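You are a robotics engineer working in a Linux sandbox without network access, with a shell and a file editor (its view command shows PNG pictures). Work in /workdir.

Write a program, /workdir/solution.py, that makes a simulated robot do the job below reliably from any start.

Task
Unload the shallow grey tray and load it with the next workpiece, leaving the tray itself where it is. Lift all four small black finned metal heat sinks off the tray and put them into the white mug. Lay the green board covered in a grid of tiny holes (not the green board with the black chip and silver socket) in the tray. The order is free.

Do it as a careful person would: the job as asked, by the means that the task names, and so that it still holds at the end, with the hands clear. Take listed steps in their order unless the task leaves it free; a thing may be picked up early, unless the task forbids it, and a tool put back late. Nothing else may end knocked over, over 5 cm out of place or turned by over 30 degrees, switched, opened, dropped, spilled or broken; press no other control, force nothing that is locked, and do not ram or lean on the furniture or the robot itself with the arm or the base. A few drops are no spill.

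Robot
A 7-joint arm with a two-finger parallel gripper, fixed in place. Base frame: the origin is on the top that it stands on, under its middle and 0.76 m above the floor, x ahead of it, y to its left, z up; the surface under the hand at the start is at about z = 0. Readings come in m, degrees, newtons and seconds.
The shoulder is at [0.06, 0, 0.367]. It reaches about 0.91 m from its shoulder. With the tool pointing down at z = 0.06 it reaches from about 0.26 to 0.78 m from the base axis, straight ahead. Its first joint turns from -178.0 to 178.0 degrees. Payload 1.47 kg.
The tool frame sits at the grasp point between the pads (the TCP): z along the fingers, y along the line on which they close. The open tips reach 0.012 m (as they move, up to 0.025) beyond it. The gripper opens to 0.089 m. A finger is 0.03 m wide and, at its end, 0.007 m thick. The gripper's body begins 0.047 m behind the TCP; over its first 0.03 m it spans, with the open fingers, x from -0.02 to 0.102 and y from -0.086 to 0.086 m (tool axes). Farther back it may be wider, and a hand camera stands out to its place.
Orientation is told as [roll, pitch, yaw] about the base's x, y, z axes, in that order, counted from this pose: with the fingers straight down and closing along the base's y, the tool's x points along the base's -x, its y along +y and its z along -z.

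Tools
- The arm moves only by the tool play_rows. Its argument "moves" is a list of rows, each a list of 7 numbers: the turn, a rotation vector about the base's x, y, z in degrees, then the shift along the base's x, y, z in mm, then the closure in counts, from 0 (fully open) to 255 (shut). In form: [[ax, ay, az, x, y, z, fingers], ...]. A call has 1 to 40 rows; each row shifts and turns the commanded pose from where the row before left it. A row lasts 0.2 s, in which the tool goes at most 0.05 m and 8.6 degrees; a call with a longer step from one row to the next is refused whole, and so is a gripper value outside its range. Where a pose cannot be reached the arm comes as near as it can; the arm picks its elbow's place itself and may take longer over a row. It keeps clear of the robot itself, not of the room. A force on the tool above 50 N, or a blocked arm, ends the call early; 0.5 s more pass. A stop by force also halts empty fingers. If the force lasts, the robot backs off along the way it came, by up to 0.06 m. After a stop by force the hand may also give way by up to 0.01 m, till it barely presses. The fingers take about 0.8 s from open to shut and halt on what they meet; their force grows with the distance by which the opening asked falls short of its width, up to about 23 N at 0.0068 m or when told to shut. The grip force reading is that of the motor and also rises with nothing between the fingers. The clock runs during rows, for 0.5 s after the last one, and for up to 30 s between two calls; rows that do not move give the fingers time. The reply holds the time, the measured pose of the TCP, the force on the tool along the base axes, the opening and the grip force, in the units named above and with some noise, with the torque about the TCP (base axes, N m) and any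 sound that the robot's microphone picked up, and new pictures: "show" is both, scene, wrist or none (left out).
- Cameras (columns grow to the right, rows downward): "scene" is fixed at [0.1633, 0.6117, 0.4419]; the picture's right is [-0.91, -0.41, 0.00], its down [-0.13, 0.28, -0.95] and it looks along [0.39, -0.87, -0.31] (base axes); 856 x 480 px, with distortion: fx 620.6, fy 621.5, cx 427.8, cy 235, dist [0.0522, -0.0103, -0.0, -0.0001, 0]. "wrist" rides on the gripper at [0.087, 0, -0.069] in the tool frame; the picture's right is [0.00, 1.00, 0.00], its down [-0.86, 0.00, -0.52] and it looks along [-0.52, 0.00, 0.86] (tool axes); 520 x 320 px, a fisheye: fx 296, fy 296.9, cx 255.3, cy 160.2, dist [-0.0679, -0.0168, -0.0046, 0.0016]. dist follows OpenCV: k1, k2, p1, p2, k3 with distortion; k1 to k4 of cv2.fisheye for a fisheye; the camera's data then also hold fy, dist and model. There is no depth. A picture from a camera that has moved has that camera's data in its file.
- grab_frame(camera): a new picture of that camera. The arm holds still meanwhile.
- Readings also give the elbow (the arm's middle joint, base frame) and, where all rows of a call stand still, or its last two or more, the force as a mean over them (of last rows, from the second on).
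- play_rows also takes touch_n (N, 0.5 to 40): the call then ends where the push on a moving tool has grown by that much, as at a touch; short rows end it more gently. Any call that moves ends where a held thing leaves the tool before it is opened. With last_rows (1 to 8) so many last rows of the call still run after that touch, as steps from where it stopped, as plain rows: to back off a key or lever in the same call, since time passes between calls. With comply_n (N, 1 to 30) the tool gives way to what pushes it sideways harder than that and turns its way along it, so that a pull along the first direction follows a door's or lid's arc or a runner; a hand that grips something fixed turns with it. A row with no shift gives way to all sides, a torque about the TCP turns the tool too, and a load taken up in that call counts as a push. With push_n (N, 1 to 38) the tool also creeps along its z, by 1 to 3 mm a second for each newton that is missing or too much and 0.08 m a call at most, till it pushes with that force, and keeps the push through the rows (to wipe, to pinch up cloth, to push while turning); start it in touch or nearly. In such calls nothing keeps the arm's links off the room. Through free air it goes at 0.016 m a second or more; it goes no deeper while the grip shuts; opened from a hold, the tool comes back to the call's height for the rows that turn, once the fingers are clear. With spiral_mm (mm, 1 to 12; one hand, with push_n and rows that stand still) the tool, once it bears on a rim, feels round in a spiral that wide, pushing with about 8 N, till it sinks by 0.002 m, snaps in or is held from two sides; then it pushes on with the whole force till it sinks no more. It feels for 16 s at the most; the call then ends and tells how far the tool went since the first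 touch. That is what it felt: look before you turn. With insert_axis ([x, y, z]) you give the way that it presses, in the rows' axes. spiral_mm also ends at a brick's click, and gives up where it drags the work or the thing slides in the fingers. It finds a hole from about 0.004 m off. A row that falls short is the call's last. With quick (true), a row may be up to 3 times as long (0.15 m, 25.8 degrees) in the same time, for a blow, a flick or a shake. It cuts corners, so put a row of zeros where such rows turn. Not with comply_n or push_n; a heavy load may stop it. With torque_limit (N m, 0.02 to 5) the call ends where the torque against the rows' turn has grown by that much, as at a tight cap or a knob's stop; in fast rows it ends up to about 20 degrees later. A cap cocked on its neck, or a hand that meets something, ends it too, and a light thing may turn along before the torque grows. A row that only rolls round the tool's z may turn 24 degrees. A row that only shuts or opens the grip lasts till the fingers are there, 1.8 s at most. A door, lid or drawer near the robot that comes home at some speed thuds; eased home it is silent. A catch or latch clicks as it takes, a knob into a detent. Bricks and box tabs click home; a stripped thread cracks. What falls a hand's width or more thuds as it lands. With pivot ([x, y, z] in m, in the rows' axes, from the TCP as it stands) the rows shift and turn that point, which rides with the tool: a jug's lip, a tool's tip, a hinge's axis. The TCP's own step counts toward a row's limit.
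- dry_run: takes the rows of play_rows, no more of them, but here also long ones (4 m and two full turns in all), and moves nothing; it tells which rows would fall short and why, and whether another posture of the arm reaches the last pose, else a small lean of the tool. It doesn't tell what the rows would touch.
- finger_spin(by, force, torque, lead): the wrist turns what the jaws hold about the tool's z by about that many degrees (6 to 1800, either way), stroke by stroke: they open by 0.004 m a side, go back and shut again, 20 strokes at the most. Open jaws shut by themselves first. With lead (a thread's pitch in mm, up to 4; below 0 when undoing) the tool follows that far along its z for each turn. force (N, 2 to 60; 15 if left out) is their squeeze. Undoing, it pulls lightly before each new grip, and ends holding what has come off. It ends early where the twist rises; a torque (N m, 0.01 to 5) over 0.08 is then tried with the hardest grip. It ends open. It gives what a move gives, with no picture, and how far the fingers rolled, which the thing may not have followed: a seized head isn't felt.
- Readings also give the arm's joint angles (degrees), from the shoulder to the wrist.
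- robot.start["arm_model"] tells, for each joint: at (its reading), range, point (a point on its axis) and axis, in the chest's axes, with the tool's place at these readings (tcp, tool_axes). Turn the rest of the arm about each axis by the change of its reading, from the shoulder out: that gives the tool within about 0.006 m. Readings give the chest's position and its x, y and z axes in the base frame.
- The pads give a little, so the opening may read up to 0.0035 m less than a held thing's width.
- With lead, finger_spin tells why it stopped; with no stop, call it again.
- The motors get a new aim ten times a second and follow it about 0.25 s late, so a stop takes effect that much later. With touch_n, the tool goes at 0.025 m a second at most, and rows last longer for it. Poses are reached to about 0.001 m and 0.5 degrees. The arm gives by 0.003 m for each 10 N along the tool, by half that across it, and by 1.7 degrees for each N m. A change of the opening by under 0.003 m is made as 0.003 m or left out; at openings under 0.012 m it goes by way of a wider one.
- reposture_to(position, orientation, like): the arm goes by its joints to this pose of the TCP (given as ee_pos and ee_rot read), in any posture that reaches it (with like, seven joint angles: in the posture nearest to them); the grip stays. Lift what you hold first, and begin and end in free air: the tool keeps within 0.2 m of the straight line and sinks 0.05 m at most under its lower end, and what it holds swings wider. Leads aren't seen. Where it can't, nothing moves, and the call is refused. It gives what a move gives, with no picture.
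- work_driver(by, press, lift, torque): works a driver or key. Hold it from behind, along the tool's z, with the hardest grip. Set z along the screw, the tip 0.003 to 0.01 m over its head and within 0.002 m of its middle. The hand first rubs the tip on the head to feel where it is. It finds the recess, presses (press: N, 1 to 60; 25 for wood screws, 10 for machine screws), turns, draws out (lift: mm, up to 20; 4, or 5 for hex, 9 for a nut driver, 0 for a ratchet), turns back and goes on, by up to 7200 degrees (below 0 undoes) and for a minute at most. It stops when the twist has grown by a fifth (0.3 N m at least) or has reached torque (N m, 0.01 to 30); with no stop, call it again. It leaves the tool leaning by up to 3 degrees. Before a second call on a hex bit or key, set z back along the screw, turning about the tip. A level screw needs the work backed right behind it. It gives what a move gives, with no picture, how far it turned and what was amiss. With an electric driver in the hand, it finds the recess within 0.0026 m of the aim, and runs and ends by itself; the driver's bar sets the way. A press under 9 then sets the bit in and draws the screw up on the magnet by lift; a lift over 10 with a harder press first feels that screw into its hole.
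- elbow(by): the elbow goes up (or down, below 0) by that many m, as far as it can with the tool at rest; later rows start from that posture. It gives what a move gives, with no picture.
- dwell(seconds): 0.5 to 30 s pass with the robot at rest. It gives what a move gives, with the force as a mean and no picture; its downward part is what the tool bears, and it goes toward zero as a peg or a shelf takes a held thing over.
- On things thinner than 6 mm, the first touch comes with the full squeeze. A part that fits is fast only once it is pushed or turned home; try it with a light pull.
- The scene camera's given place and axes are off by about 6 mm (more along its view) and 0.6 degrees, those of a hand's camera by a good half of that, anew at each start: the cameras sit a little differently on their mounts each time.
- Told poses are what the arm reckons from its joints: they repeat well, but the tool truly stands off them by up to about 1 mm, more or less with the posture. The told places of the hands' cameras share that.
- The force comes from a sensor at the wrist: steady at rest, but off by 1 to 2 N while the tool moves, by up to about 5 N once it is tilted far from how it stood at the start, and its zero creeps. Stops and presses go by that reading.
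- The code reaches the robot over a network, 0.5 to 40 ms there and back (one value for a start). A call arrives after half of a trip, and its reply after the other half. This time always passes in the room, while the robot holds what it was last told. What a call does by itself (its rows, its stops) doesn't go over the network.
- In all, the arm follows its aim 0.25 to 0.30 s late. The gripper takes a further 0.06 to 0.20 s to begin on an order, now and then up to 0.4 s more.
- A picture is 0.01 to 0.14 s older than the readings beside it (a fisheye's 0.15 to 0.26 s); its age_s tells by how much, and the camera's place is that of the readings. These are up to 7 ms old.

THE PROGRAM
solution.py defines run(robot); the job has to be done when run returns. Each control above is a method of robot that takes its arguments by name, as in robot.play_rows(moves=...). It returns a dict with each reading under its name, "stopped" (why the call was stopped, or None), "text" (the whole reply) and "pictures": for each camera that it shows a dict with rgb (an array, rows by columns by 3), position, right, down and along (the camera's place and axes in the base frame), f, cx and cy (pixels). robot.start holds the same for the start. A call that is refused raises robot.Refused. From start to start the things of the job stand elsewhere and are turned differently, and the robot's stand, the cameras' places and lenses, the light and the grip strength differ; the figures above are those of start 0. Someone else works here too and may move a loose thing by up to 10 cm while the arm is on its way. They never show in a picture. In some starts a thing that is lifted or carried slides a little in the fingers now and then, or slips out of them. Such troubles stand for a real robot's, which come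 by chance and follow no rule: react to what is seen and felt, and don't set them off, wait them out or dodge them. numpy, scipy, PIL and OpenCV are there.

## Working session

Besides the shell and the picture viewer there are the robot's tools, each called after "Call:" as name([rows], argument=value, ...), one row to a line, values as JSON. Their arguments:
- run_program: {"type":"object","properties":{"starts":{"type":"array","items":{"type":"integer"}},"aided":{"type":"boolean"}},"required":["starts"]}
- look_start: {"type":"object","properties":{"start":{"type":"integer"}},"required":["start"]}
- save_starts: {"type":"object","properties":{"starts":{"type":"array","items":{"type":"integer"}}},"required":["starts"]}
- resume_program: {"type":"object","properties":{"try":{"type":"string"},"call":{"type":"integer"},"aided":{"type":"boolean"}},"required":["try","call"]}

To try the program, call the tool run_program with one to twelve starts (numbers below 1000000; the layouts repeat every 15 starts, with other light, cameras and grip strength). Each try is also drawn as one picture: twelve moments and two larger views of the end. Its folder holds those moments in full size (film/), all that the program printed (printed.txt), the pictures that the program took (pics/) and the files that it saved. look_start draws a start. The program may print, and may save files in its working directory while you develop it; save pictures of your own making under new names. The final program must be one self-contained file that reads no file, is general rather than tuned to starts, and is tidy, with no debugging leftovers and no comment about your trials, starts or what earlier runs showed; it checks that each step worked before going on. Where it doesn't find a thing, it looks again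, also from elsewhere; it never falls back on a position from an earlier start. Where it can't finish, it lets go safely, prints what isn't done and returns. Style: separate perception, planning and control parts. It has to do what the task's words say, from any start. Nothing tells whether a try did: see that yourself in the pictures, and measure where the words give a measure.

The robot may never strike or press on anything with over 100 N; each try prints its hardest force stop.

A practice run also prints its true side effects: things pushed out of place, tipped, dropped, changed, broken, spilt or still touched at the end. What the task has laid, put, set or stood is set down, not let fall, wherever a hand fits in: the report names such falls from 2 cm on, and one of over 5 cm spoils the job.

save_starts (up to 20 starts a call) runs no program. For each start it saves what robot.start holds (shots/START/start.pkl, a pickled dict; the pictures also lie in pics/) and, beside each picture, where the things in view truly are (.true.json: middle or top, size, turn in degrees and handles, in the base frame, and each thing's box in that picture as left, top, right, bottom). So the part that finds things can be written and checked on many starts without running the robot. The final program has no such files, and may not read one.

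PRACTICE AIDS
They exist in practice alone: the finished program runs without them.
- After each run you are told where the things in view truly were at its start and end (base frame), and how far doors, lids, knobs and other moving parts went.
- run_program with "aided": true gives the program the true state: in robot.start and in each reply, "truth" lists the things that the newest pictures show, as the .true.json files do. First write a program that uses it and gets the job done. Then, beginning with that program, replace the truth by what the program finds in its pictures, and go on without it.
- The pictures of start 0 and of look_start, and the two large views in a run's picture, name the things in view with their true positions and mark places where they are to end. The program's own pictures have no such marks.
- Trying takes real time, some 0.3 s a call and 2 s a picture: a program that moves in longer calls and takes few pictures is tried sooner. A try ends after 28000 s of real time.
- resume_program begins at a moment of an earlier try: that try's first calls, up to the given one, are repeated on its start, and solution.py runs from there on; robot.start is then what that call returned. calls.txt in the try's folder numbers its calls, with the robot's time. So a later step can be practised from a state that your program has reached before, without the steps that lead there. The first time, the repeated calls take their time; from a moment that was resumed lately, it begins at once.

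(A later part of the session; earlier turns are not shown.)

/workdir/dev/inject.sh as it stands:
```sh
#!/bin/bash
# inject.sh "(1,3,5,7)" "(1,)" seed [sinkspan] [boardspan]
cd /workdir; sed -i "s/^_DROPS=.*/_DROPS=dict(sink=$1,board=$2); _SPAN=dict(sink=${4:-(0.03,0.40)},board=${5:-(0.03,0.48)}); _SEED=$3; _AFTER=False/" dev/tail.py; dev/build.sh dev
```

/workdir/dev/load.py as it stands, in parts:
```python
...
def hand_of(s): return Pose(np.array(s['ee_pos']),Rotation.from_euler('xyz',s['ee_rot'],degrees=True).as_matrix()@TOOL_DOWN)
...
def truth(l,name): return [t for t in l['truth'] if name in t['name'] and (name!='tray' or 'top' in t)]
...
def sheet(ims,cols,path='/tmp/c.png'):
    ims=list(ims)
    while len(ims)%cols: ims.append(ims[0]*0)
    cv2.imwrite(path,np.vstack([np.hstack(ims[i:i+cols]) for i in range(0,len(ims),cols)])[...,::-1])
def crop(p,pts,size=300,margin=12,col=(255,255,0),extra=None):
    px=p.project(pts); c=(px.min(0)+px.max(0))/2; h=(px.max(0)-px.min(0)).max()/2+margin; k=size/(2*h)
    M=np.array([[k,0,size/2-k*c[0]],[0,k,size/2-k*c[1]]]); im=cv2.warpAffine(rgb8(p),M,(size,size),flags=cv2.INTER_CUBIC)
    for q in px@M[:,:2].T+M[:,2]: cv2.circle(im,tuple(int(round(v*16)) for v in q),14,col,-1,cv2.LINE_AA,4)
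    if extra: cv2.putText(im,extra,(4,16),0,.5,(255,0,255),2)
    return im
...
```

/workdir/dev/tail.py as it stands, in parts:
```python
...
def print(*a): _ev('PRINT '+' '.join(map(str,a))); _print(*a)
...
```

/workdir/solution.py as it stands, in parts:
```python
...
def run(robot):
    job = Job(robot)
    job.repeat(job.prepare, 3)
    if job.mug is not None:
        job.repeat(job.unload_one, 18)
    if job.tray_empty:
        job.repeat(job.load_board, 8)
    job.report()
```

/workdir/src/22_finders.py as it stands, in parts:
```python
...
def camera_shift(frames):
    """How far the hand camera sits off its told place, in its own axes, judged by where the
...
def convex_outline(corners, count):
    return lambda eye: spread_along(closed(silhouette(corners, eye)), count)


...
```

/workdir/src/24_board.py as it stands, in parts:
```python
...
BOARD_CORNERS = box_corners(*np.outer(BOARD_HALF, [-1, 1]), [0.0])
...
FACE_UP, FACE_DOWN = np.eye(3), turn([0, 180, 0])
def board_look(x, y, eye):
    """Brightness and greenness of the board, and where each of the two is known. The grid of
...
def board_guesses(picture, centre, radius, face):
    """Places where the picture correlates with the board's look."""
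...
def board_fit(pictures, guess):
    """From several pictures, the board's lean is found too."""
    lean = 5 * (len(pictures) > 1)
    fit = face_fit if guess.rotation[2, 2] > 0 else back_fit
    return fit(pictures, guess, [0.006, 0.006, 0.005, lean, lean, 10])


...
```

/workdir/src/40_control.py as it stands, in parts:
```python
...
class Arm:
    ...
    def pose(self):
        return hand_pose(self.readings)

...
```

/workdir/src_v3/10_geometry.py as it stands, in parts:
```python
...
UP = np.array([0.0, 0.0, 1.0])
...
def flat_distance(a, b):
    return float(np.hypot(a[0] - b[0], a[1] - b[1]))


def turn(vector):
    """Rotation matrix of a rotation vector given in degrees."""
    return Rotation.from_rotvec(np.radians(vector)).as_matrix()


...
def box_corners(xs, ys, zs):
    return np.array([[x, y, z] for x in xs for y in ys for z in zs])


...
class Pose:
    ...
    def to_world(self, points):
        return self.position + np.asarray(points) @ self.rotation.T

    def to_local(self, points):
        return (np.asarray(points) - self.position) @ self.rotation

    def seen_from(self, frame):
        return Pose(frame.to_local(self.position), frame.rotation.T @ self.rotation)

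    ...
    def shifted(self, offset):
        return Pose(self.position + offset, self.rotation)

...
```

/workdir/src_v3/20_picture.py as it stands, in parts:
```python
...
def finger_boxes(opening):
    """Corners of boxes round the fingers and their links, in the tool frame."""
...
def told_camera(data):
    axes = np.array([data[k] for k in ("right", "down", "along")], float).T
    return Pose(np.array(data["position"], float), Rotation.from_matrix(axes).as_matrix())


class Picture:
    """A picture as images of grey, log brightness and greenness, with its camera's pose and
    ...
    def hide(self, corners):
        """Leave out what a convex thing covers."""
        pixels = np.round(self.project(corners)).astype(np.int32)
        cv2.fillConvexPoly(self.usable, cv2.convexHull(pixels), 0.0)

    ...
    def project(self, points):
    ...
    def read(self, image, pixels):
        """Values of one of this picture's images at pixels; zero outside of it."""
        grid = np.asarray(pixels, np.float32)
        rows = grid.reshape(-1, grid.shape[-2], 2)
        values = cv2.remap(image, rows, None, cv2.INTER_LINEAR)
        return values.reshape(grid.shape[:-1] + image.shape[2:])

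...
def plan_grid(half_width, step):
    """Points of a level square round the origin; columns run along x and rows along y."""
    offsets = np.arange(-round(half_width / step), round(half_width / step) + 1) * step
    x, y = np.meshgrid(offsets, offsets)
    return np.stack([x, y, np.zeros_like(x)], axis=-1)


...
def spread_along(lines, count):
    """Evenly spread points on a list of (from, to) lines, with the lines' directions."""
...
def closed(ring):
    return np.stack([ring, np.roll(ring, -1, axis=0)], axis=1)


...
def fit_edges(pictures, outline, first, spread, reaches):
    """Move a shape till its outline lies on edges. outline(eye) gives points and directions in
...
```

View /tmp/c.png

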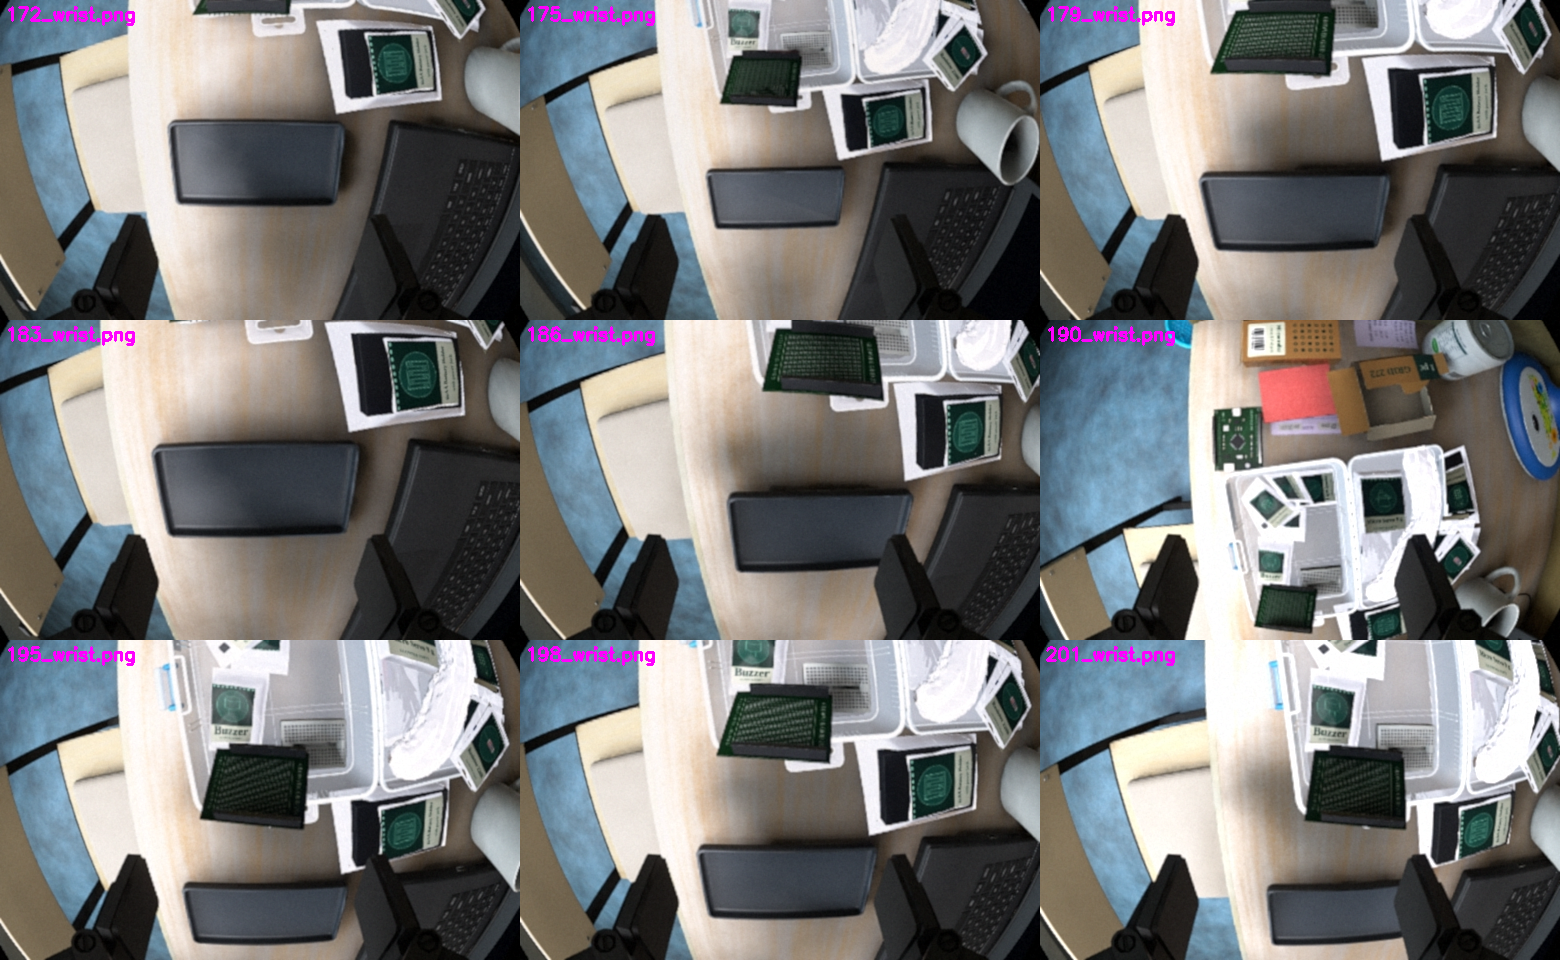

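```bash
cd /workdir && dev/inject.sh "()" "()" 0 && sed -i 's/job.repeat(job.load_board, 8)/job.repeat(job.load_board, 2)/' solution.py; cat dev/ev.py dev/show.py
```

```text
1575 solution.py
"""python dev/ev.py 014_start0 from to : compact events"""
import sys,re
ev=open(f'/workdir/runs/{sys.argv[1]}/events.txt').read().splitlines(); a,b=int(sys.argv[2]),int(sys.argv[3])
for e in ev:
    m=re.match(r'\[(\d+) t\d+ p(-?\d+)\] (.*)',e)
    if m and a<=int(m[2])<=b and not re.match('find_trays|find_mugs|loose_sink|find_boards|board_fit' if len(sys.argv)<5 else 'xxx',m[3]): print(m[1],'p'+m[2],re.sub(r'play_rows |elbow.*|0\.(?=\d{4})|; the commanded.*? at','',m[3])[:150])
"""python dev/show.py 014_start0:3,4 014_start1:5 [cols]"""
exec(open('/workdir/dev/load.py').read())
ims=[]
for a in sys.argv[1:]:
    name,idx=a.split(':'); L=pickle.load(open(f'/workdir/runs/{name}/log.pkl','rb'))
    for i in map(int,idx.split(',')):
        l=L[i]; im=cv2.resize(rgb8(pic_of(l)),(442,272)); cv2.putText(im,f"{name} {i} {l['tag']}",(4,14),0,.45,(255,0,255),1); ims.append(im)
sheet(ims,3)
```

Call:
run_program(starts=[124,125,128,130], aided=true)

```text
start 124: the program ran to its end; ended at 215 s after 151 calls; force stops 0; side effects: none; picture: runs/020_start124/film.png
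truly, at the start (base frame, m): heat sink middle [0.53, 0.043, 0.012], turned 180.0 degrees; mug middle [0.645, -0.269, 0.048], turned -30.0 degrees; heat sink middle [0.53, 0.008, 0.012], turned 180.0 degrees; heat sink middle [0.53, -0.028, 0.012], turned 180.0 degrees; heat sink middle [0.53, -0.063, 0.012], turned 180.0 degrees; perforated prototyping board middle [0.897, -0.021, 0.013], turned -172.0 degrees; grey battery tray top [0.53, -0.01, 0.003], turned -90.0 degrees; grey battery tray middle [0.53, -0.01, 0.006], turned -90.0 degrees; battery holder bag middle [0.626, -0.125, 0.008], turned 13.0 degrees; black laptop middle [0.401, -0.242, 0.011], turned -134.0 degrees; torch middle [0.3, -0.32, 0.58], turned -170.0 degrees; white mini breadboard middle [0.693, -0.043, 0.006], turned -177.0 degrees; enter key middle [0.279, -0.247, 0.022], slid to -0.0 (shut 0.0, open 0.002); notebook middle [0.54, -0.35, 0.565], turned -176.0 degrees; blue case latch middle [0.735, 0.05, 0.036], turned to 24.0 degrees (shut 0.0, open 168.0); buzzer bag middle [0.706, 0.01, 0.006], turned -87.0 degrees
truly, at the end (base frame, m): mug middle [0.645, -0.269, 0.048], turned -30.0 degrees; heat sink middle [0.628, -0.261, 0.063], turned 179.0 degrees; perforated prototyping board middle [0.529, -0.009, 0.011], turned 180.0 degrees; grey battery tray top [0.53, -0.01, 0.003], turned -90.0 degrees; grey battery tray middle [0.53, -0.01, 0.006], turned -90.0 degrees; battery holder bag middle [0.626, -0.125, 0.008], turned 13.0 degrees; white mini breadboard middle [0.693, -0.043, 0.006], turned -177.0 degrees; buzzer bag middle [0.706, 0.01, 0.006], turned -87.0 degrees; blue case latch middle [0.735, 0.05, 0.036], turned to 24.0 degrees (shut 0.0, open 168.0); clear parts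 case middle [0.733, -0.014, 0.019], turned -173.0 degrees; jumper wire bag middle [0.756, -0.098, 0.023], turned -173.0 degrees; tilt sensor bag middle [0.759, -0.004, 0.004], turned 86.0 degrees; usb lead bag middle [0.762, -0.128, 0.027], turned -173.0 degrees; push button bag middle [0.782, 0.018, 0.006], turned -51.0 degrees; parts case lid middle [0.756, -0.131, 0.015], turned to 191.4 degrees (shut 0.0, open 194.0); micro servo bag middle [0.787, -0.103, 0.032], turned -91.0 degrees
truly, parts that move: enter key slides from 0 (shut) to 2 (open) mm: -0 at the start, -0 to -0 on the way, -0 at the end; blue case latch turns from 0 (shut) to 168 (open) degrees: 24 at the start, 24 to 24 on the way, 24 at the end; parts case lid turns from 0 (shut) to 194 (open) degrees: 191.4 at the start, 191.4 to 191.4 on the way, 191.4 at the end; brown box flap turns from 0 (shut) to 150 (open) degrees: -0 at the start, -0 to -0 on the way, -0 at the end

start 125: the program ran to its end; ended at 225 s after 150 calls; force stops 0; side effects: none; picture: runs/020_start125/film.png
truly, at the start (base frame, m): heat sink middle [0.309, 0.37, 0.012], turned -135.0 degrees; mug middle [0.611, 0.231, 0.048], turned 15.0 degrees; heat sink middle [0.334, 0.345, 0.012], turned -135.0 degrees; heat sink middle [0.359, 0.32, 0.012], turned -135.0 degrees; heat sink middle [0.384, 0.295, 0.012], turned -135.0 degrees; perforated prototyping board middle [0.613, 0.585, 0.013], turned -126.0 degrees; grey battery tray top [0.346, 0.332, 0.003], turned -45.0 degrees; grey battery tray middle [0.346, 0.332, 0.006], turned -45.0 degrees; black laptop middle [0.419, 0.077, 0.011], turned -89.0 degrees; battery holder bag middle [0.496, 0.319, 0.008], turned 58.0 degrees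; enter key middle [0.337, -0.012, 0.022], slid to -0.0 (shut 0.0, open 0.002); white mini breadboard middle [0.484, 0.425, 0.006], turned -131.0 degrees; laptop lid middle [0.523, -0.038, 0.138], turned to 106.0 degrees (shut 0.0, open 125.0); buzzer bag middle [0.456, 0.472, 0.006], turned -42.0 degrees; blue case latch middle [0.448, 0.52, 0.036], turned to 24.0 degrees (shut 0.0, open 168.0); clear parts case middle [0.493, 0.473, 0.019], turned -128.0 degrees
truly, at the end (base frame, m): mug middle [0.611, 0.231, 0.048], turned 15.0 degrees; heat sink middle [0.593, 0.227, 0.063], turned -130.0 degrees; perforated prototyping board middle [0.347, 0.332, 0.011], turned -135.0 degrees; grey battery tray top [0.344, 0.33, 0.003], turned -44.0 degrees; grey battery tray middle [0.344, 0.33, 0.006], turned -44.0 degrees; battery holder bag middle [0.496, 0.319, 0.008], turned 58.0 degrees; white mini breadboard middle [0.484, 0.425, 0.006], turned -131.0 degrees; buzzer bag middle [0.456, 0.472, 0.006], turned -42.0 degrees; blue case latch middle [0.448, 0.52, 0.036], turned to 24.0 degrees (shut 0.0, open 168.0); clear parts case middle [0.493, 0.473, 0.019], turned -128.0 degrees; jumper wire bag middle [0.568, 0.43, 0.023], turned -128.0 degrees; tilt sensor bag middle [0.504, 0.499, 0.004], turned 131.0 degrees; push button bag middle [0.504, 0.53, 0.006], turned -6.0 degrees; usb lead bag middle [0.593, 0.414, 0.027], turned -128.0 degrees; parts case lid middle [0.592, 0.408, 0.015], turned to 191.4 degrees (shut 0.0, open 194.0); micro servo bag middle [0.594, 0.448, 0.032], turned -46.0 degrees
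truly, parts that move: enter key slides from 0 (shut) to 2 (open) mm: -0 at the start, -0 to -0 on the way, -0 at the end; laptop lid turns from 0 (shut) to 125 (open) degrees: 106 at the start, 106 to 106 on the way, 106 at the end; blue case latch turns from 0 (shut) to 168 (open) degrees: 24 at the start, 24 to 24 on the way, 24 at the end; parts case lid turns from 0 (shut) to 194 (open) degrees: 191.4 at the start, 191.4 to 191.4 on the way, 191.4 at the end; brown box flap turns from 0 (shut) to 150 (open) degrees: -0 at the start, -0 to -0 on the way, -0 at the end

start 128: the program ran to its end; ended at 219 s after 150 calls; force stops 0; side effects: none; picture: runs/020_start128/film.png
truly, at the start (base frame, m): heat sink middle [0.53, 0.043, 0.012], turned -180.0 degrees; mug middle [0.646, -0.269, 0.048], turned -30.0 degrees; heat sink middle [0.53, 0.008, 0.012], turned -180.0 degrees; heat sink middle [0.53, -0.028, 0.012], turned -180.0 degrees; heat sink middle [0.53, -0.063, 0.012], turned -180.0 degrees; perforated prototyping board middle [0.897, -0.02, 0.013], turned -171.0 degrees; grey battery tray top [0.53, -0.01, 0.003], turned -90.0 degrees
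truly, at the end (base frame, m): mug middle [0.645, -0.269, 0.048], turned -30.0 degrees; heat sink middle [0.629, -0.26, 0.063], turned 180.0 degrees; perforated prototyping board middle [0.529, -0.012, 0.011], turned -180.0 degrees; grey battery tray top [0.53, -0.01, 0.003], turned -90.0 degrees; grey battery tray middle [0.53, -0.01, 0.006], turned -90.0 degrees; battery holder bag middle [0.626, -0.125, 0.008], turned 13.0 degrees; white mini breadboard middle [0.693, -0.042, 0.006], turned -177.0 degrees; buzzer bag middle [0.706, 0.011, 0.006], turned -87.0 degrees; blue case latch middle [0.735, 0.051, 0.036], turned to 24.0 degrees (shut 0.0, open 168.0); clear parts case middle [0.733, -0.014, 0.019], turned -173.0 degrees; jumper wire bag middle [0.756, -0.098, 0.023], turned -173.0 degrees; tilt sensor bag middle [0.759, -0.004, 0.004], turned 86.0 degrees; usb lead bag middle [0.762, -0.127, 0.027], turned -173.0 degrees; push button bag middle [0.782, 0.018, 0.006], turned -51.0 degrees; parts case lid middle [0.756, -0.13, 0.015], turned to 191.4 degrees (shut 0.0, open 194.0); 220 ohm resistor bag middle [0.706, -0.2, 0.02], turned -131.0 degrees
truly, parts that move: blue case latch turns from 0 (shut) to 168 (open) degrees: 24 at the start, 24 to 24 on the way, 24 at the end; parts case lid turns from 0 (shut) to 194 (open) degrees: 191.4 at the start, 191.4 to 191.4 on the way, 191.4 at the end; brown box flap turns from 0 (shut) to 150 (open) degrees: -0 at the start, -0 to -0 on the way, -0 at the end

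start 130: the program ran to its end; ended at 214 s after 146 calls; force stops 0; side effects: none; picture: runs/020_start130/film.png
truly, at the start (base frame, m): heat sink middle [0.53, 0.043, 0.012], turned -180.0 degrees; mug middle [0.646, -0.269, 0.048], turned -30.0 degrees; heat sink middle [0.53, 0.008, 0.012], turned -180.0 degrees; heat sink middle [0.53, -0.028, 0.012], turned -180.0 degrees; heat sink middle [0.53, -0.063, 0.012], turned -180.0 degrees; perforated prototyping board middle [0.897, -0.02, 0.013], turned -171.0 degrees; grey battery tray top [0.53, -0.01, 0.003], turned -90.0 degrees; laptop lid middle [0.393, -0.397, 0.138], turned to 106.0 degrees (shut 0.0, open 125.0); enter key middle [0.28, -0.247, 0.022], slid to -0.0 (shut 0.0, open 0.002); black laptop middle [0.401, -0.242, 0.011], turned -134.0 degrees; laptop power button middle [0.264, -0.33, 0.022], slid to -0.0 (shut 0.0, open 0.002); transistor bag middle [0.15, -0.207, 0.005]; laptop charger mains plug middle [0.17, -0.453, 0.1], turned -180.0 degrees; grey battery tray middle [0.53, -0.01, 0.006], turned -90.0 degrees; red usb stick middle [0.184, -0.366, 0.004], turned -165.0 degrees; battery holder bag middle [0.626, -0.125, 0.008], turned 13.0 degrees
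truly, at the end (base frame, m): mug middle [0.646, -0.269, 0.048], turned -30.0 degrees; heat sink middle [0.631, -0.26, 0.063], turned 179.0 degrees; perforated prototyping board middle [0.532, -0.01, 0.011], turned 179.0 degrees; grey battery tray top [0.53, -0.01, 0.003], turned -90.0 degrees; grey battery tray middle [0.53, -0.01, 0.006], turned -90.0 degrees; battery holder bag middle [0.626, -0.125, 0.008], turned 13.0 degrees; white mini breadboard middle [0.693, -0.042, 0.006], turned -177.0 degrees; buzzer bag middle [0.706, 0.011, 0.006], turned -87.0 degrees; blue case latch middle [0.735, 0.051, 0.036], turned to 24.0 degrees (shut 0.0, open 168.0); clear parts case middle [0.733, -0.014, 0.019], turned -173.0 degrees; tilt sensor bag middle [0.759, -0.004, 0.004], turned 86.0 degrees; jumper wire bag middle [0.756, -0.098, 0.023], turned -173.0 degrees; push button bag middle [0.782, 0.018, 0.006], turned -51.0 degrees; usb lead bag middle [0.762, -0.127, 0.027], turned -173.0 degrees; parts case lid middle [0.756, -0.13, 0.015], turned to 191.4 degrees (shut 0.0, open 194.0); micro servo bag middle [0.787, -0.103, 0.032], turned -91.0 degrees
truly, parts that move: laptop lid turns from 0 (shut) to 125 (open) degrees: 106 at the start, 106 to 106 on the way, 106 at the end; enter key slides from 0 (shut) to 2 (open) mm: -0 at the start, -0 to -0 on the way, -0 at the end; laptop power button slides from 0 (shut) to 2 (open) mm: -0 at the start, -0 to -0 on the way, -0 at the end; blue case latch turns from 0 (shut) to 168 (open) degrees: 24 at the start, 24 to 24 on the way, 24 at the end; parts case lid turns from 0 (shut) to 194 (open) degrees: 191.4 at the start, 191.4 to 191.4 on the way, 191.4 at the end; brown box flap turns from 0 (shut) to 150 (open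) degrees: -0 at the start, -0 to -0 on the way, -0 at the end
Setback: it slipped out of the fingers.
```

```bash
cd /workdir && tail -22 runs/020_start130/events.txt | cut -c1-260; grep -l "left the tool" runs/*/events.txt | while read f; do grep -H "left the tool" $f | grep -v INJECTED | cut -c1-220; done; python - <<'EOF'
exec(open('/workdir/dev/load.py').read())
for d in sorted(glob.glob('/workdir/runs/01[3-8]*'))+sorted(glob.glob('/workdir/runs/020*')):
    try: L=pickle.load(open(d+'/log.pkl','rb'))
    except Exception: continue
    for l in L:
        if l['tag'] in('lay_board','aim_at_tray'):
            t=truth(l,'perforated')
            if t:
                h=hand_of(l['state']); print(d[-11:],np.round(1000*h.to_local(np.array(t[0]['centre']))),np.round(t[0]['size'],3) if 'size' in t[0] else '',l['state']['opening'],l['state']['grip_force'],end=' | ')
            break
    print()
print(t)
EOF
```

```text
[123 t175 p26] board_fit -> F(P(0.9597,0.0127,0.0241 y90 t7) q0.62 v0.76)
[123 t175 p26] find_boards -> [P(0.8981,-0.0198,0.0096 y8 t0) P(0.9115,-0.0356,-0.0477 y99 t0) P(0.9602,0.0142,0.0023 y2 t0) P(0.9063,0.0435,0.0142 y91 t0)]
[123 t175 p26] board_fit -> F(P(0.8974,-0.0204,0.0124 y9 t4) q0.87 v1.00)
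[123 t175 p26] board_fit -> F(P(0.9008,-0.0273,0.0084 y98 t35) q0.59 v1.00)
[123 t175 p26] find_boards -> [P(0.8970,-0.0209,0.0110 y9 t0) P(0.9567,0.0103,0.0122 y180 t0) P(0.9845,-0.1359,-0.0148 y94 t0)]
[123 t175 p26] board_fit -> F(P(0.8973,-0.0205,0.0123 y9 t4) q0.87 v1.00)
[123 t175 p26] board_fit -> F(P(0.9522,0.0112,0.0165 y-177 t15) q0.61 v0.99)
[123 t175 p26] locate_board -> [P(0.8973,-0.0204,0.0124 y9 t4) [pic pic pic]]
[123 t175 p26] untried -> G(P(0.8645,-0.0254,0.0363 y103 t28) o0.014 c0.62)
[126 t185 p27] board_fit -> F(P(0.8973,-0.0202,0.0135 y9 t1) q0.85 v1.00)
[126 t185 p27] untried -> G(P(0.8645,-0.0254,0.0375 y103 t28) o0.014 c0.62)
[129 t191 p27] feel -> 0.0012
[131 t192 p28] board_fit -> F(P(0.8988,-0.0206,0.0133 y9 t0) q0.85 v0.72)
[132 t195 p28] feel -> 0.0004
[133 t196 p28] grip -> True o=0.0029
[133 t196 p28] way_out -> [0.0002 0.007  0.004 ]
[138 t203 p29] tray_fit -> F(P(0.5296,-0.0083,0.0000 y90 t0) q0.94 v0.53)
[140 t206 p29] play_rows stopped in row 6: the held thing left the tool; the commanded pose is  at [ 0.504 -0.008  0.05 ] o=0.0 elbow [0.24 0.12 0.57]
[140 t206 p29] PRINT Setback: it slipped out of the fingers.
[146 t214 p30] find_trays -> [P(0.5286,-0.0075,0.0000 y90 t0) P(0.5286,-0.0251,0.0000 y90 t0)]
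[146 t214 p30] board_in -> P(0.5327,-0.0094,0.0129 y-2 t0)
[146 t214 p30] END
runs/010_start17/events.txt:[139 t191 p25] play_rows stopped in row 5: the held thing left the tool; the commanded pose is  at [ 0.826 -0.033  0.111] o=0.0 elbow [0.34 0.05 0.45]
runs/012_start2/events.txt:[154 t239 p32] play_rows stopped in row 5: the held thing left the tool; the commanded pose is  at [ 0.604 -0.009  0.115] o=0.0 elbow [0.26 0.15 0.53]
runs/013_start15/events.txt:[175 t221 p38] play_rows stopped in row 5: the held thing left the tool; the commanded pose is  at [ 0.643 -0.015  0.09 ] o=0.0 elbow [0.29 0.09 0.53]
runs/013_start2/events.txt:[192 t251 p41] play_rows stopped in row 7: the held thing left the tool; the commanded pose is  at [ 0.577 -0.004  0.09 ] o=0.0 elbow [0.25 0.13 0.56]
runs/014_start1/events.txt:[245 t354 p50] play_rows stopped in row 4: the held thing left the tool; the commanded pose is  at [0.614 0.578 0.073] o=0.0 elbow [0.23 0.24 0.37]
runs/014_start3/events.txt:[358 t506 p70] play_rows stopped in row 3: the held thing left the tool; the commanded pose is  at [0.359 0.319 0.027] o=0.0556 elbow [0.14 0.2  0.58]
runs/014_start4/events.txt:[84 t130 p16] play_rows stopped in row 1: the held thing left the tool; the commanded pose is  at [ 0.565 -0.054  0.044] o=0.0 elbow [0.28 0.08 0.55]
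runs/017_start62/events.txt:[84 t110 p18] play_rows stopped in row 7: the held thing left the tool; the commanded pose is  at [ 0.63  -0.258  0.113] o=0.0 elbow [0.33 0.01 0.49]
runs/020_start130/events.txt:[140 t206 p29] play_rows stopped in row 6: the held thing left the tool; the commanded pose is  at [ 0.504 -0.008  0.05 ] o=0.0 elbow [0.24 0.12 0.57]


013_start10 [ 3. 25. 29.] [0.054 0.064 0.013] 0.0027 22.0 | 







/013_start8 [ -1. -25.  23.] [0.054 0.064 0.013] 0.0024 17.4 | 


/014_start1 [ 2. 24. 28.] [0.054 0.064 0.013] 0.0023 24.7 | 

/014_start3 [27. -1. 19.] [0.054 0.064 0.013] 0.064 24.2 | 

/014_start5 [-1. 25. 25.] [0.054 0.064 0.013] 0.0029 22.7 | 
/015_start1 [ 1. 25. 24.] [0.054 0.064 0.013] 0.0023 24.9 | 
015_start19 [-13.  24.  26.] [0.054 0.064 0.013] 0.0023 20.7 | 
015_start20 [ 1. 25. 25.] [0.054 0.064 0.013] 0.0023 24.0 | 
015_start21 [ 1. 25. 24.] [0.054 0.064 0.013] 0.0024 23.9 | 
015_start22 [ 0. 23. 24.] [0.054 0.064 0.013] 0.0025 24.8 | 
015_start23 [ 4. 24. 26.] [0.054 0.064 0.013] 0.0022 24.8 | 
015_start24 [ 0. 24. 28.] [0.054 0.064 0.013] 0.0025 24.7 | 
015_start25 [ 1. 24. 25.] [0.054 0.064 0.013] 0.0024 24.8 | 
015_start26 [ 1. 24. 26.] [0.054 0.064 0.013] 0.0024 24.5 | 
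015_start27 [-1. 25. 24.] [0.054 0.064 0.013] 0.0023 24.5 | 
015_start28 [-0. 25. 25.] [0.054 0.064 0.013] 0.0025 23.4 | 
015_start45 [ 0. 24. 26.] [0.054 0.064 0.013] 0.0023 24.7 | 
016_start46 [ -1. -24.  28.] [0.054 0.064 0.013] 0.0024 24.3 | 
016_start47 [-14.  -1.  15.] [0.054 0.064 0.013] 0.0647 23.7 | 
016_start48 [ -2. -24.  23.] [0.054 0.064 0.013] 0.0023 25.0 | 
016_start49 [  1. -24.  24.] [0.054 0.064 0.013] 0.0024 24.5 | 

016_start51 [ -0. -25.  23.] [0.054 0.064 0.013] 0.0023 24.2 | 
016_start53 [-7.  1. 26.] [0.054 0.064 0.013] 0.064 27.8 | 
016_start60 [ 13. -23.  22.] [0.054 0.064 0.013] 0.0024 24.6 | 

017_start61 [ -2. -25.  24.] [0.054 0.064 0.013] 0.0023 24.6 | 


017_start64 [ 1. 25. 25.] [0.054 0.064 0.013] 0.0023 24.6 | 
017_start66 [-15. -24.  23.] [0.054 0.064 0.013] 0.0025 17.7 | 
017_start75 [ 0. 24. 25.] [0.054 0.064 0.013] 0.0024 18.4 | 

18_start105 [-13.  24.  25.] [0.054 0.064 0.013] 0.0025 20.7 | 
018_start63 [ 0. 24. 24.] [0.054 0.064 0.013] 0.0024 24.6 | 
018_start68 [-14.  24.  24.] [0.054 0.064 0.013] 0.0023 25.4 | 
018_start70 [ 0. 25. 25.] [0.054 0.064 0.013] 0.0024 24.7 | 
20_start124 [ 1. 24. 25.] [0.054 0.064 0.013] 0.0024 24.3 | 
20_start125 [-29.  24.  22.] [0.054 0.064 0.013] 0.0023 24.3 | 
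20_start128 [-1. 24. 26.] [0.054 0.064 0.013] 0.0024 24.7 | 
20_start130 [-0. 25. 25.] [0.054 0.064 0.013] 0.0023 21.0 | 
[{'name': 'perforated prototyping board', 'centre': [0.53, -0.008, 0.065], 'size': [0.054, 0.064, 0.013], 'yaw': -180.0, 'tilt': 2, 'foot_top_z': [0.057, 0.073]}]
```

```bash
cd /workdir && python - <<'EOF'
exec(open('/workdir/dev/load.py').read())
for d in sorted(glob.glob('/workdir/runs/01[5-8]*'))+sorted(glob.glob('/workdir/runs/020*')):
    try: L=pickle.load(open(d+'/log.pkl','rb'))
    except Exception: continue
    out=[]
    for l in L:
        if l['tag'] in('aim_at_mug','put_sink_in_mug'):
            h=hand_of(l['state'])
            P=[h.to_local(np.array(t['centre'])) for t in truth(l,'heat sink')]
            P=[p for p in P if np.linalg.norm(p)<0.04]
            if P: out.append(('' if l['tag']=='aim_at_mug' else '>')+f"{1000*min(P,key=np.linalg.norm)[2]:.0f}")
    B=[(round(1000*hand_of(l['state']).to_local(np.array(t['centre']))[2]),t.get('tilt')) for l in L if l['tag'] in('lay_board','aim_at_tray') for t in truth(l,'perforated')]
    print(d.split('/')[-1],' '.join(out),B)
EOF
```

```text
015_start1 19 >20 21 >21 23 >23 22 >22 [(24, 2)]
015_start19 23 23 >24 19 >20 19 >22 19 >19 [(26, 2)]
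015_start20 20 >21 20 >20 20 >20 19 >19 [(25, 1)]
015_start21 19 19 >19 23 >23 20 >20 20 >20 [(24, 1)]
015_start22 19 >19 20 >20 20 >20 20 >21 [(24, 2)]
015_start23 19 >19 20 >20 19 >19 19 >19 [(26, 1)]
015_start24 23 >23 22 >23 19 >20 19 >19 [(28, 2)]
015_start25 22 >22 19 >19 23 >23 20 >19 [(25, 1)]
015_start26 20 >20 19 >20 20 >20 20 >19 [(26, 0)]
015_start27 20 >20 20 >20 19 >20 20 >20 [(24, 2)]
015_start28 19 >19 22 >21 19 >20 19 >19 [(25, 1)]
015_start45 20 >20 19 >19 20 >19 26 >28 [(26, 0)]
016_start46 19 >19 20 >20 22 >22 19 >19 [(28, 2)]
016_start47 19 20 >20 20 >20 19 >19 20 >19 [(15, 174), (24, 3)]
016_start48 19 >20 20 >20 20 >20 19 >19 [(23, 1)]
016_start49 21 >22 21 >21 19 >20 22 >22 [(24, 0)]
016_start50 19 19 >20 20 >20 20 >20 19 >19 []
016_start51 20 20 >20 19 >20 20 >20 19 >19 [(23, 0)]
016_start53 20 >20 20 >19 19 >19 20 >20 [(26, 169), (18, 179)]
016_start60 21 21 >22 23 >25 23 >23 22 >22 [(22, 0)]
017_start50 20 20 >20 21 >21 25 >25 24 >24 []
017_start61 33 32 >33 20 >20 19 >19 18 >19 [(24, 1)]
017_start62 30 30 []
017_start63 20 >20 25 >25 34 >35 24 >23 []
017_start64 20 19 >19 24 >23 19 >19 20 >20 [(25, 2)]
017_start66 30 >29 27 >27 18 >19 20 >19 [(23, 0)]
017_start75 19 >19 27 >27 34 >34 25 >25 [(25, 0)]
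017_start90 28 28 >29 33 >34 29 >29 25 >24 []
018_start105 19 >19 20 >20 20 >20 24 >24 [(25, 1)]
018_start63 20 >20 21 >21 20 >20 20 >20 [(24, 1)]
018_start68 20 >19 19 >19 19 >20 21 >20 [(24, 2)]
018_start70 19 >19 19 >19 19 >19 19 >18 [(25, 1)]
020_start124 19 19 >19 21 >22 19 >19 20 >20 [(25, 2)]
020_start125 20 20 >20 19 >20 19 >19 23 >22 [(22, 1)]
020_start128 20 20 >19 19 >18 20 >20 20 >20 [(26, 1)]
020_start130 19 >19 20 >21 20 >20 20 >20 [(25, 2)]
```

```bash
cd /workdir && cat >> dev/load.py <<'EOF'
def folder_pictures(name,numbers):
    """pictures of an unaided run (fingers open), with the camera measured"""
    from PIL import Image
    s=pickle.load(open('/workdir/shots/0/start.pkl','rb')); mount=told_camera(s['pictures']['wrist']).seen_from(hand_of(s))
    def load(f):
        d=json.load(open(f[:-3]+'json')); d['rgb']=np.array(Image.open(f).convert('RGB')); c=told_camera(d)
        R=c.rotation@mount.rotation.T; return d,Pose(c.position-R@mount.position,R)
    fs=sorted(glob.glob(f'/workdir/runs/{name}/pics/*_wrist.png'))
    for k in range(4,8):
        shift=camera_shift([load(f) for f in fs[1:k]])
        if shift is not None: break
    out=[]
    for n in numbers:
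        d,h=load(f'/workdir/runs/{name}/pics/{n:03d}_wrist.png'); c=told_camera(d); p=Picture(d,c.shifted(c.rotation@shift))
        for b in finger_boxes(0.0888): p.hide(h.to_world(b))
        out.append(p)
    return out
def fmt(f): return f"({f.pose.position.round(4)} y{f.pose.yaw:.0f} t{np.degrees(np.arccos(np.clip(f.pose.rotation[2,2],-1,1))):.0f} q{f.quality:.2f} v{f.visible:.2f})"
EOF
cat > /tmp/q.py <<'EOF'
exec(open('/workdir/dev/load.py').read())
P=folder_pictures('019_start124',[175,190,195,198,201])
for p in P:
    print('pic')
    for g in board_guesses(p,np.array([0.62,0,0.012]),0.2,FACE_UP):
        if flat_distance(g.position,[0.675,0])<0.035: print('  ',g.position,round(g.yaw),fmt(board_fit([p],g)),fmt(board_fit(P[2:],g)))
t=time.time()
for lean in (20,35,50):
    g=Pose(np.array([0.673,-0.002,0.031]),turn(UP*-13)@turn([0,lean,0])); f=board_fit(P[2:],g); print(lean,fmt(f))
print(time.time()-t)
sheet([crop(p,f.pose.to_world(spread_along(closed(BOARD_CORNERS[[0,1,3,2]]),60)[0])) for p in P],5)
EOF
python /tmp/q.py
```

```text
pic
   [0.662 0.    0.012] 170 ([ 0.648 -0.003 -0.077] y176 t0 q0.60 v1.00) ([ 0.664 -0.004  0.011] y173 t19 q0.49 v1.00)
   [0.662 0.    0.012] -100 ([ 0.654 -0.007  0.019] y-94 t0 q-0.00 v1.00) ([0.661 0.003 0.003] y-94 t31 q0.28 v1.00)
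pic
   [ 0.658 -0.002  0.012] 170 ([ 0.651 -0.001 -0.003] y170 t0 q0.70 v1.00) ([ 0.664 -0.003  0.013] y172 t20 q0.49 v1.00)
   [ 0.658 -0.002  0.012] -100 ([ 0.623 -0.011 -0.039] y-97 t0 q0.51 v1.00) ([ 0.659 -0.011  0.001] y-95 t31 q0.30 v1.00)
   [ 0.658 -0.002  0.012] 170 ([ 0.651 -0.001 -0.003] y170 t0 q0.70 v1.00) ([ 0.664 -0.003  0.013] y172 t20 q0.49 v1.00)
   [ 0.658 -0.002  0.012] -100 ([ 0.623 -0.011 -0.039] y-97 t0 q0.51 v1.00) ([ 0.659 -0.011  0.001] y-95 t31 q0.30 v1.00)
pic
   [ 0.662 -0.002  0.012] 170 ([ 0.658 -0.002 -0.004] y176 t0 q0.56 v1.00) ([ 0.663 -0.004  0.011] y173 t18 q0.49 v1.00)
   [ 0.662 -0.002  0.012] -100 ([ 0.635 -0.022 -0.063] y-102 t0 q0.36 v1.00) ([ 0.66  -0.009  0.003] y-96 t33 q0.30 v1.00)
pic
   [0.662 0.002 0.012] 170 ([ 0.661 -0.003 -0.008] y178 t0 q0.43 v1.00) ([ 0.663 -0.004  0.011] y173 t19 q0.49 v1.00)
   [0.662 0.002 0.012] -100 ([ 0.649  0.021 -0.074] y-109 t0 q0.28 v1.00) ([0.662 0.007 0.005] y-98 t35 q0.24 v1.00)
pic
   [ 0.662 -0.004  0.012] 0 ([ 0.658 -0.005 -0.002] y-4 t0 q0.54 v1.00) ([ 0.665 -0.004  0.011] y-7 t24 q0.48 v1.00)
   [ 0.662 -0.004  0.012] 90 ([ 0.636 -0.002 -0.066] y84 t0 q0.45 v1.00) ([ 0.659 -0.014  0.001] y88 t33 q0.35 v1.00)
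   [ 0.662 -0.004  0.012] 0 ([ 0.658 -0.005 -0.002] y-4 t0 q0.54 v1.00) ([ 0.665 -0.004  0.011] y-7 t24 q0.48 v1.00)
   [ 0.662 -0.004  0.012] 90 ([ 0.636 -0.002 -0.066] y84 t0 q0.45 v1.00) ([ 0.659 -0.014  0.001] y88 t33 q0.35 v1.00)
20 ([ 0.671 -0.003  0.026] y-16 t57 q0.70 v1.00)
35 ([ 0.671 -0.003  0.026] y-16 t57 q0.70 v1.00)
50 ([ 0.671 -0.003  0.027] y-16 t57 q0.70 v1.00)
2.0041730403900146
```

View /tmp/c.png

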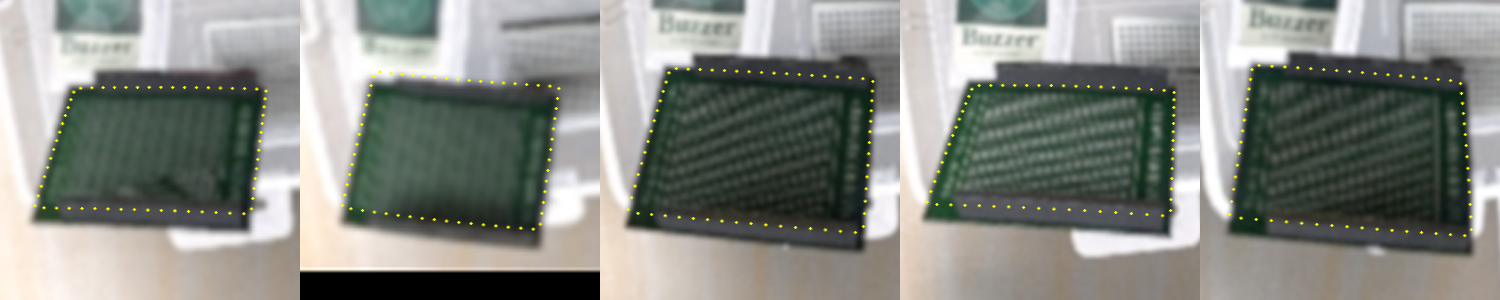

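```bash
cd /workdir && cat > /tmp/q.py <<'EOF'
exec(open('/workdir/dev/load.py').read())
P=folder_pictures('019_start124',[175,190,195,198,201])
g=Pose(np.array([0.673,-0.002,0.031]),turn(UP*-13)@turn([0,35,0]))
for i in range(4):
    f=board_fit(P[2:],g); g=f.pose; print(fmt(f))
HB=np.r_[BOARD_CORNERS,BOARD_CORNERS-0.0016*UP,box_corners([-0.026,0.026],[-0.026,0.026],[0.0085])]
O=convex_outline(HB,100)
e=fit_edges(P[2:],O,g,[0.006,0.006,0.006,10,10,10],(12,8,5,3,2)); print(fmt(e)); print(fmt(board_fit(P[2:],e.pose)))
ims=[]
for pose in (g,e.pose):
    ims+=[crop(p,pose.to_world(np.r_[spread_along(closed(BOARD_CORNERS[[0,1,3,2]]),60)[0],spread_along([[[x,-.026,.0085],[x,.026,.0085]] for x in(-.025,.025)],16)[0]])) for p in P]
cells=plan_grid(0.038,0.001)
for p in P:
    px=p.project(e.pose.to_world(cells)); a=p.read(p.green,px); b=p.read(p.light,px); lk=board_look(cells[...,0],cells[...,1],e.pose.to_local(p.camera.position))
    n=lambda v:np.clip(255*(v-v.min())/(v.max()-v.min()),0,255).astype(np.uint8)
    ims.append(cv2.cvtColor(cv2.resize(np.block([[n(a),n(b)],[n(lk[1][0]),n(lk[0][0])]]),(300,300)),cv2.COLOR_GRAY2RGB))
sheet(ims,5)
EOF
python /tmp/q.py
```

```text
([ 0.671 -0.003  0.026] y-16 t57 q0.70 v1.00)
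([ 0.671 -0.003  0.027] y-15 t57 q0.70 v1.00)
([ 0.671 -0.002  0.027] y-15 t57 q0.70 v1.00)
([ 0.671 -0.002  0.027] y-15 t57 q0.70 v1.00)
([ 0.67  -0.002  0.032] y-13 t51 q0.92 v1.00)
([ 0.671 -0.002  0.027] y-16 t57 q0.70 v1.00)
```

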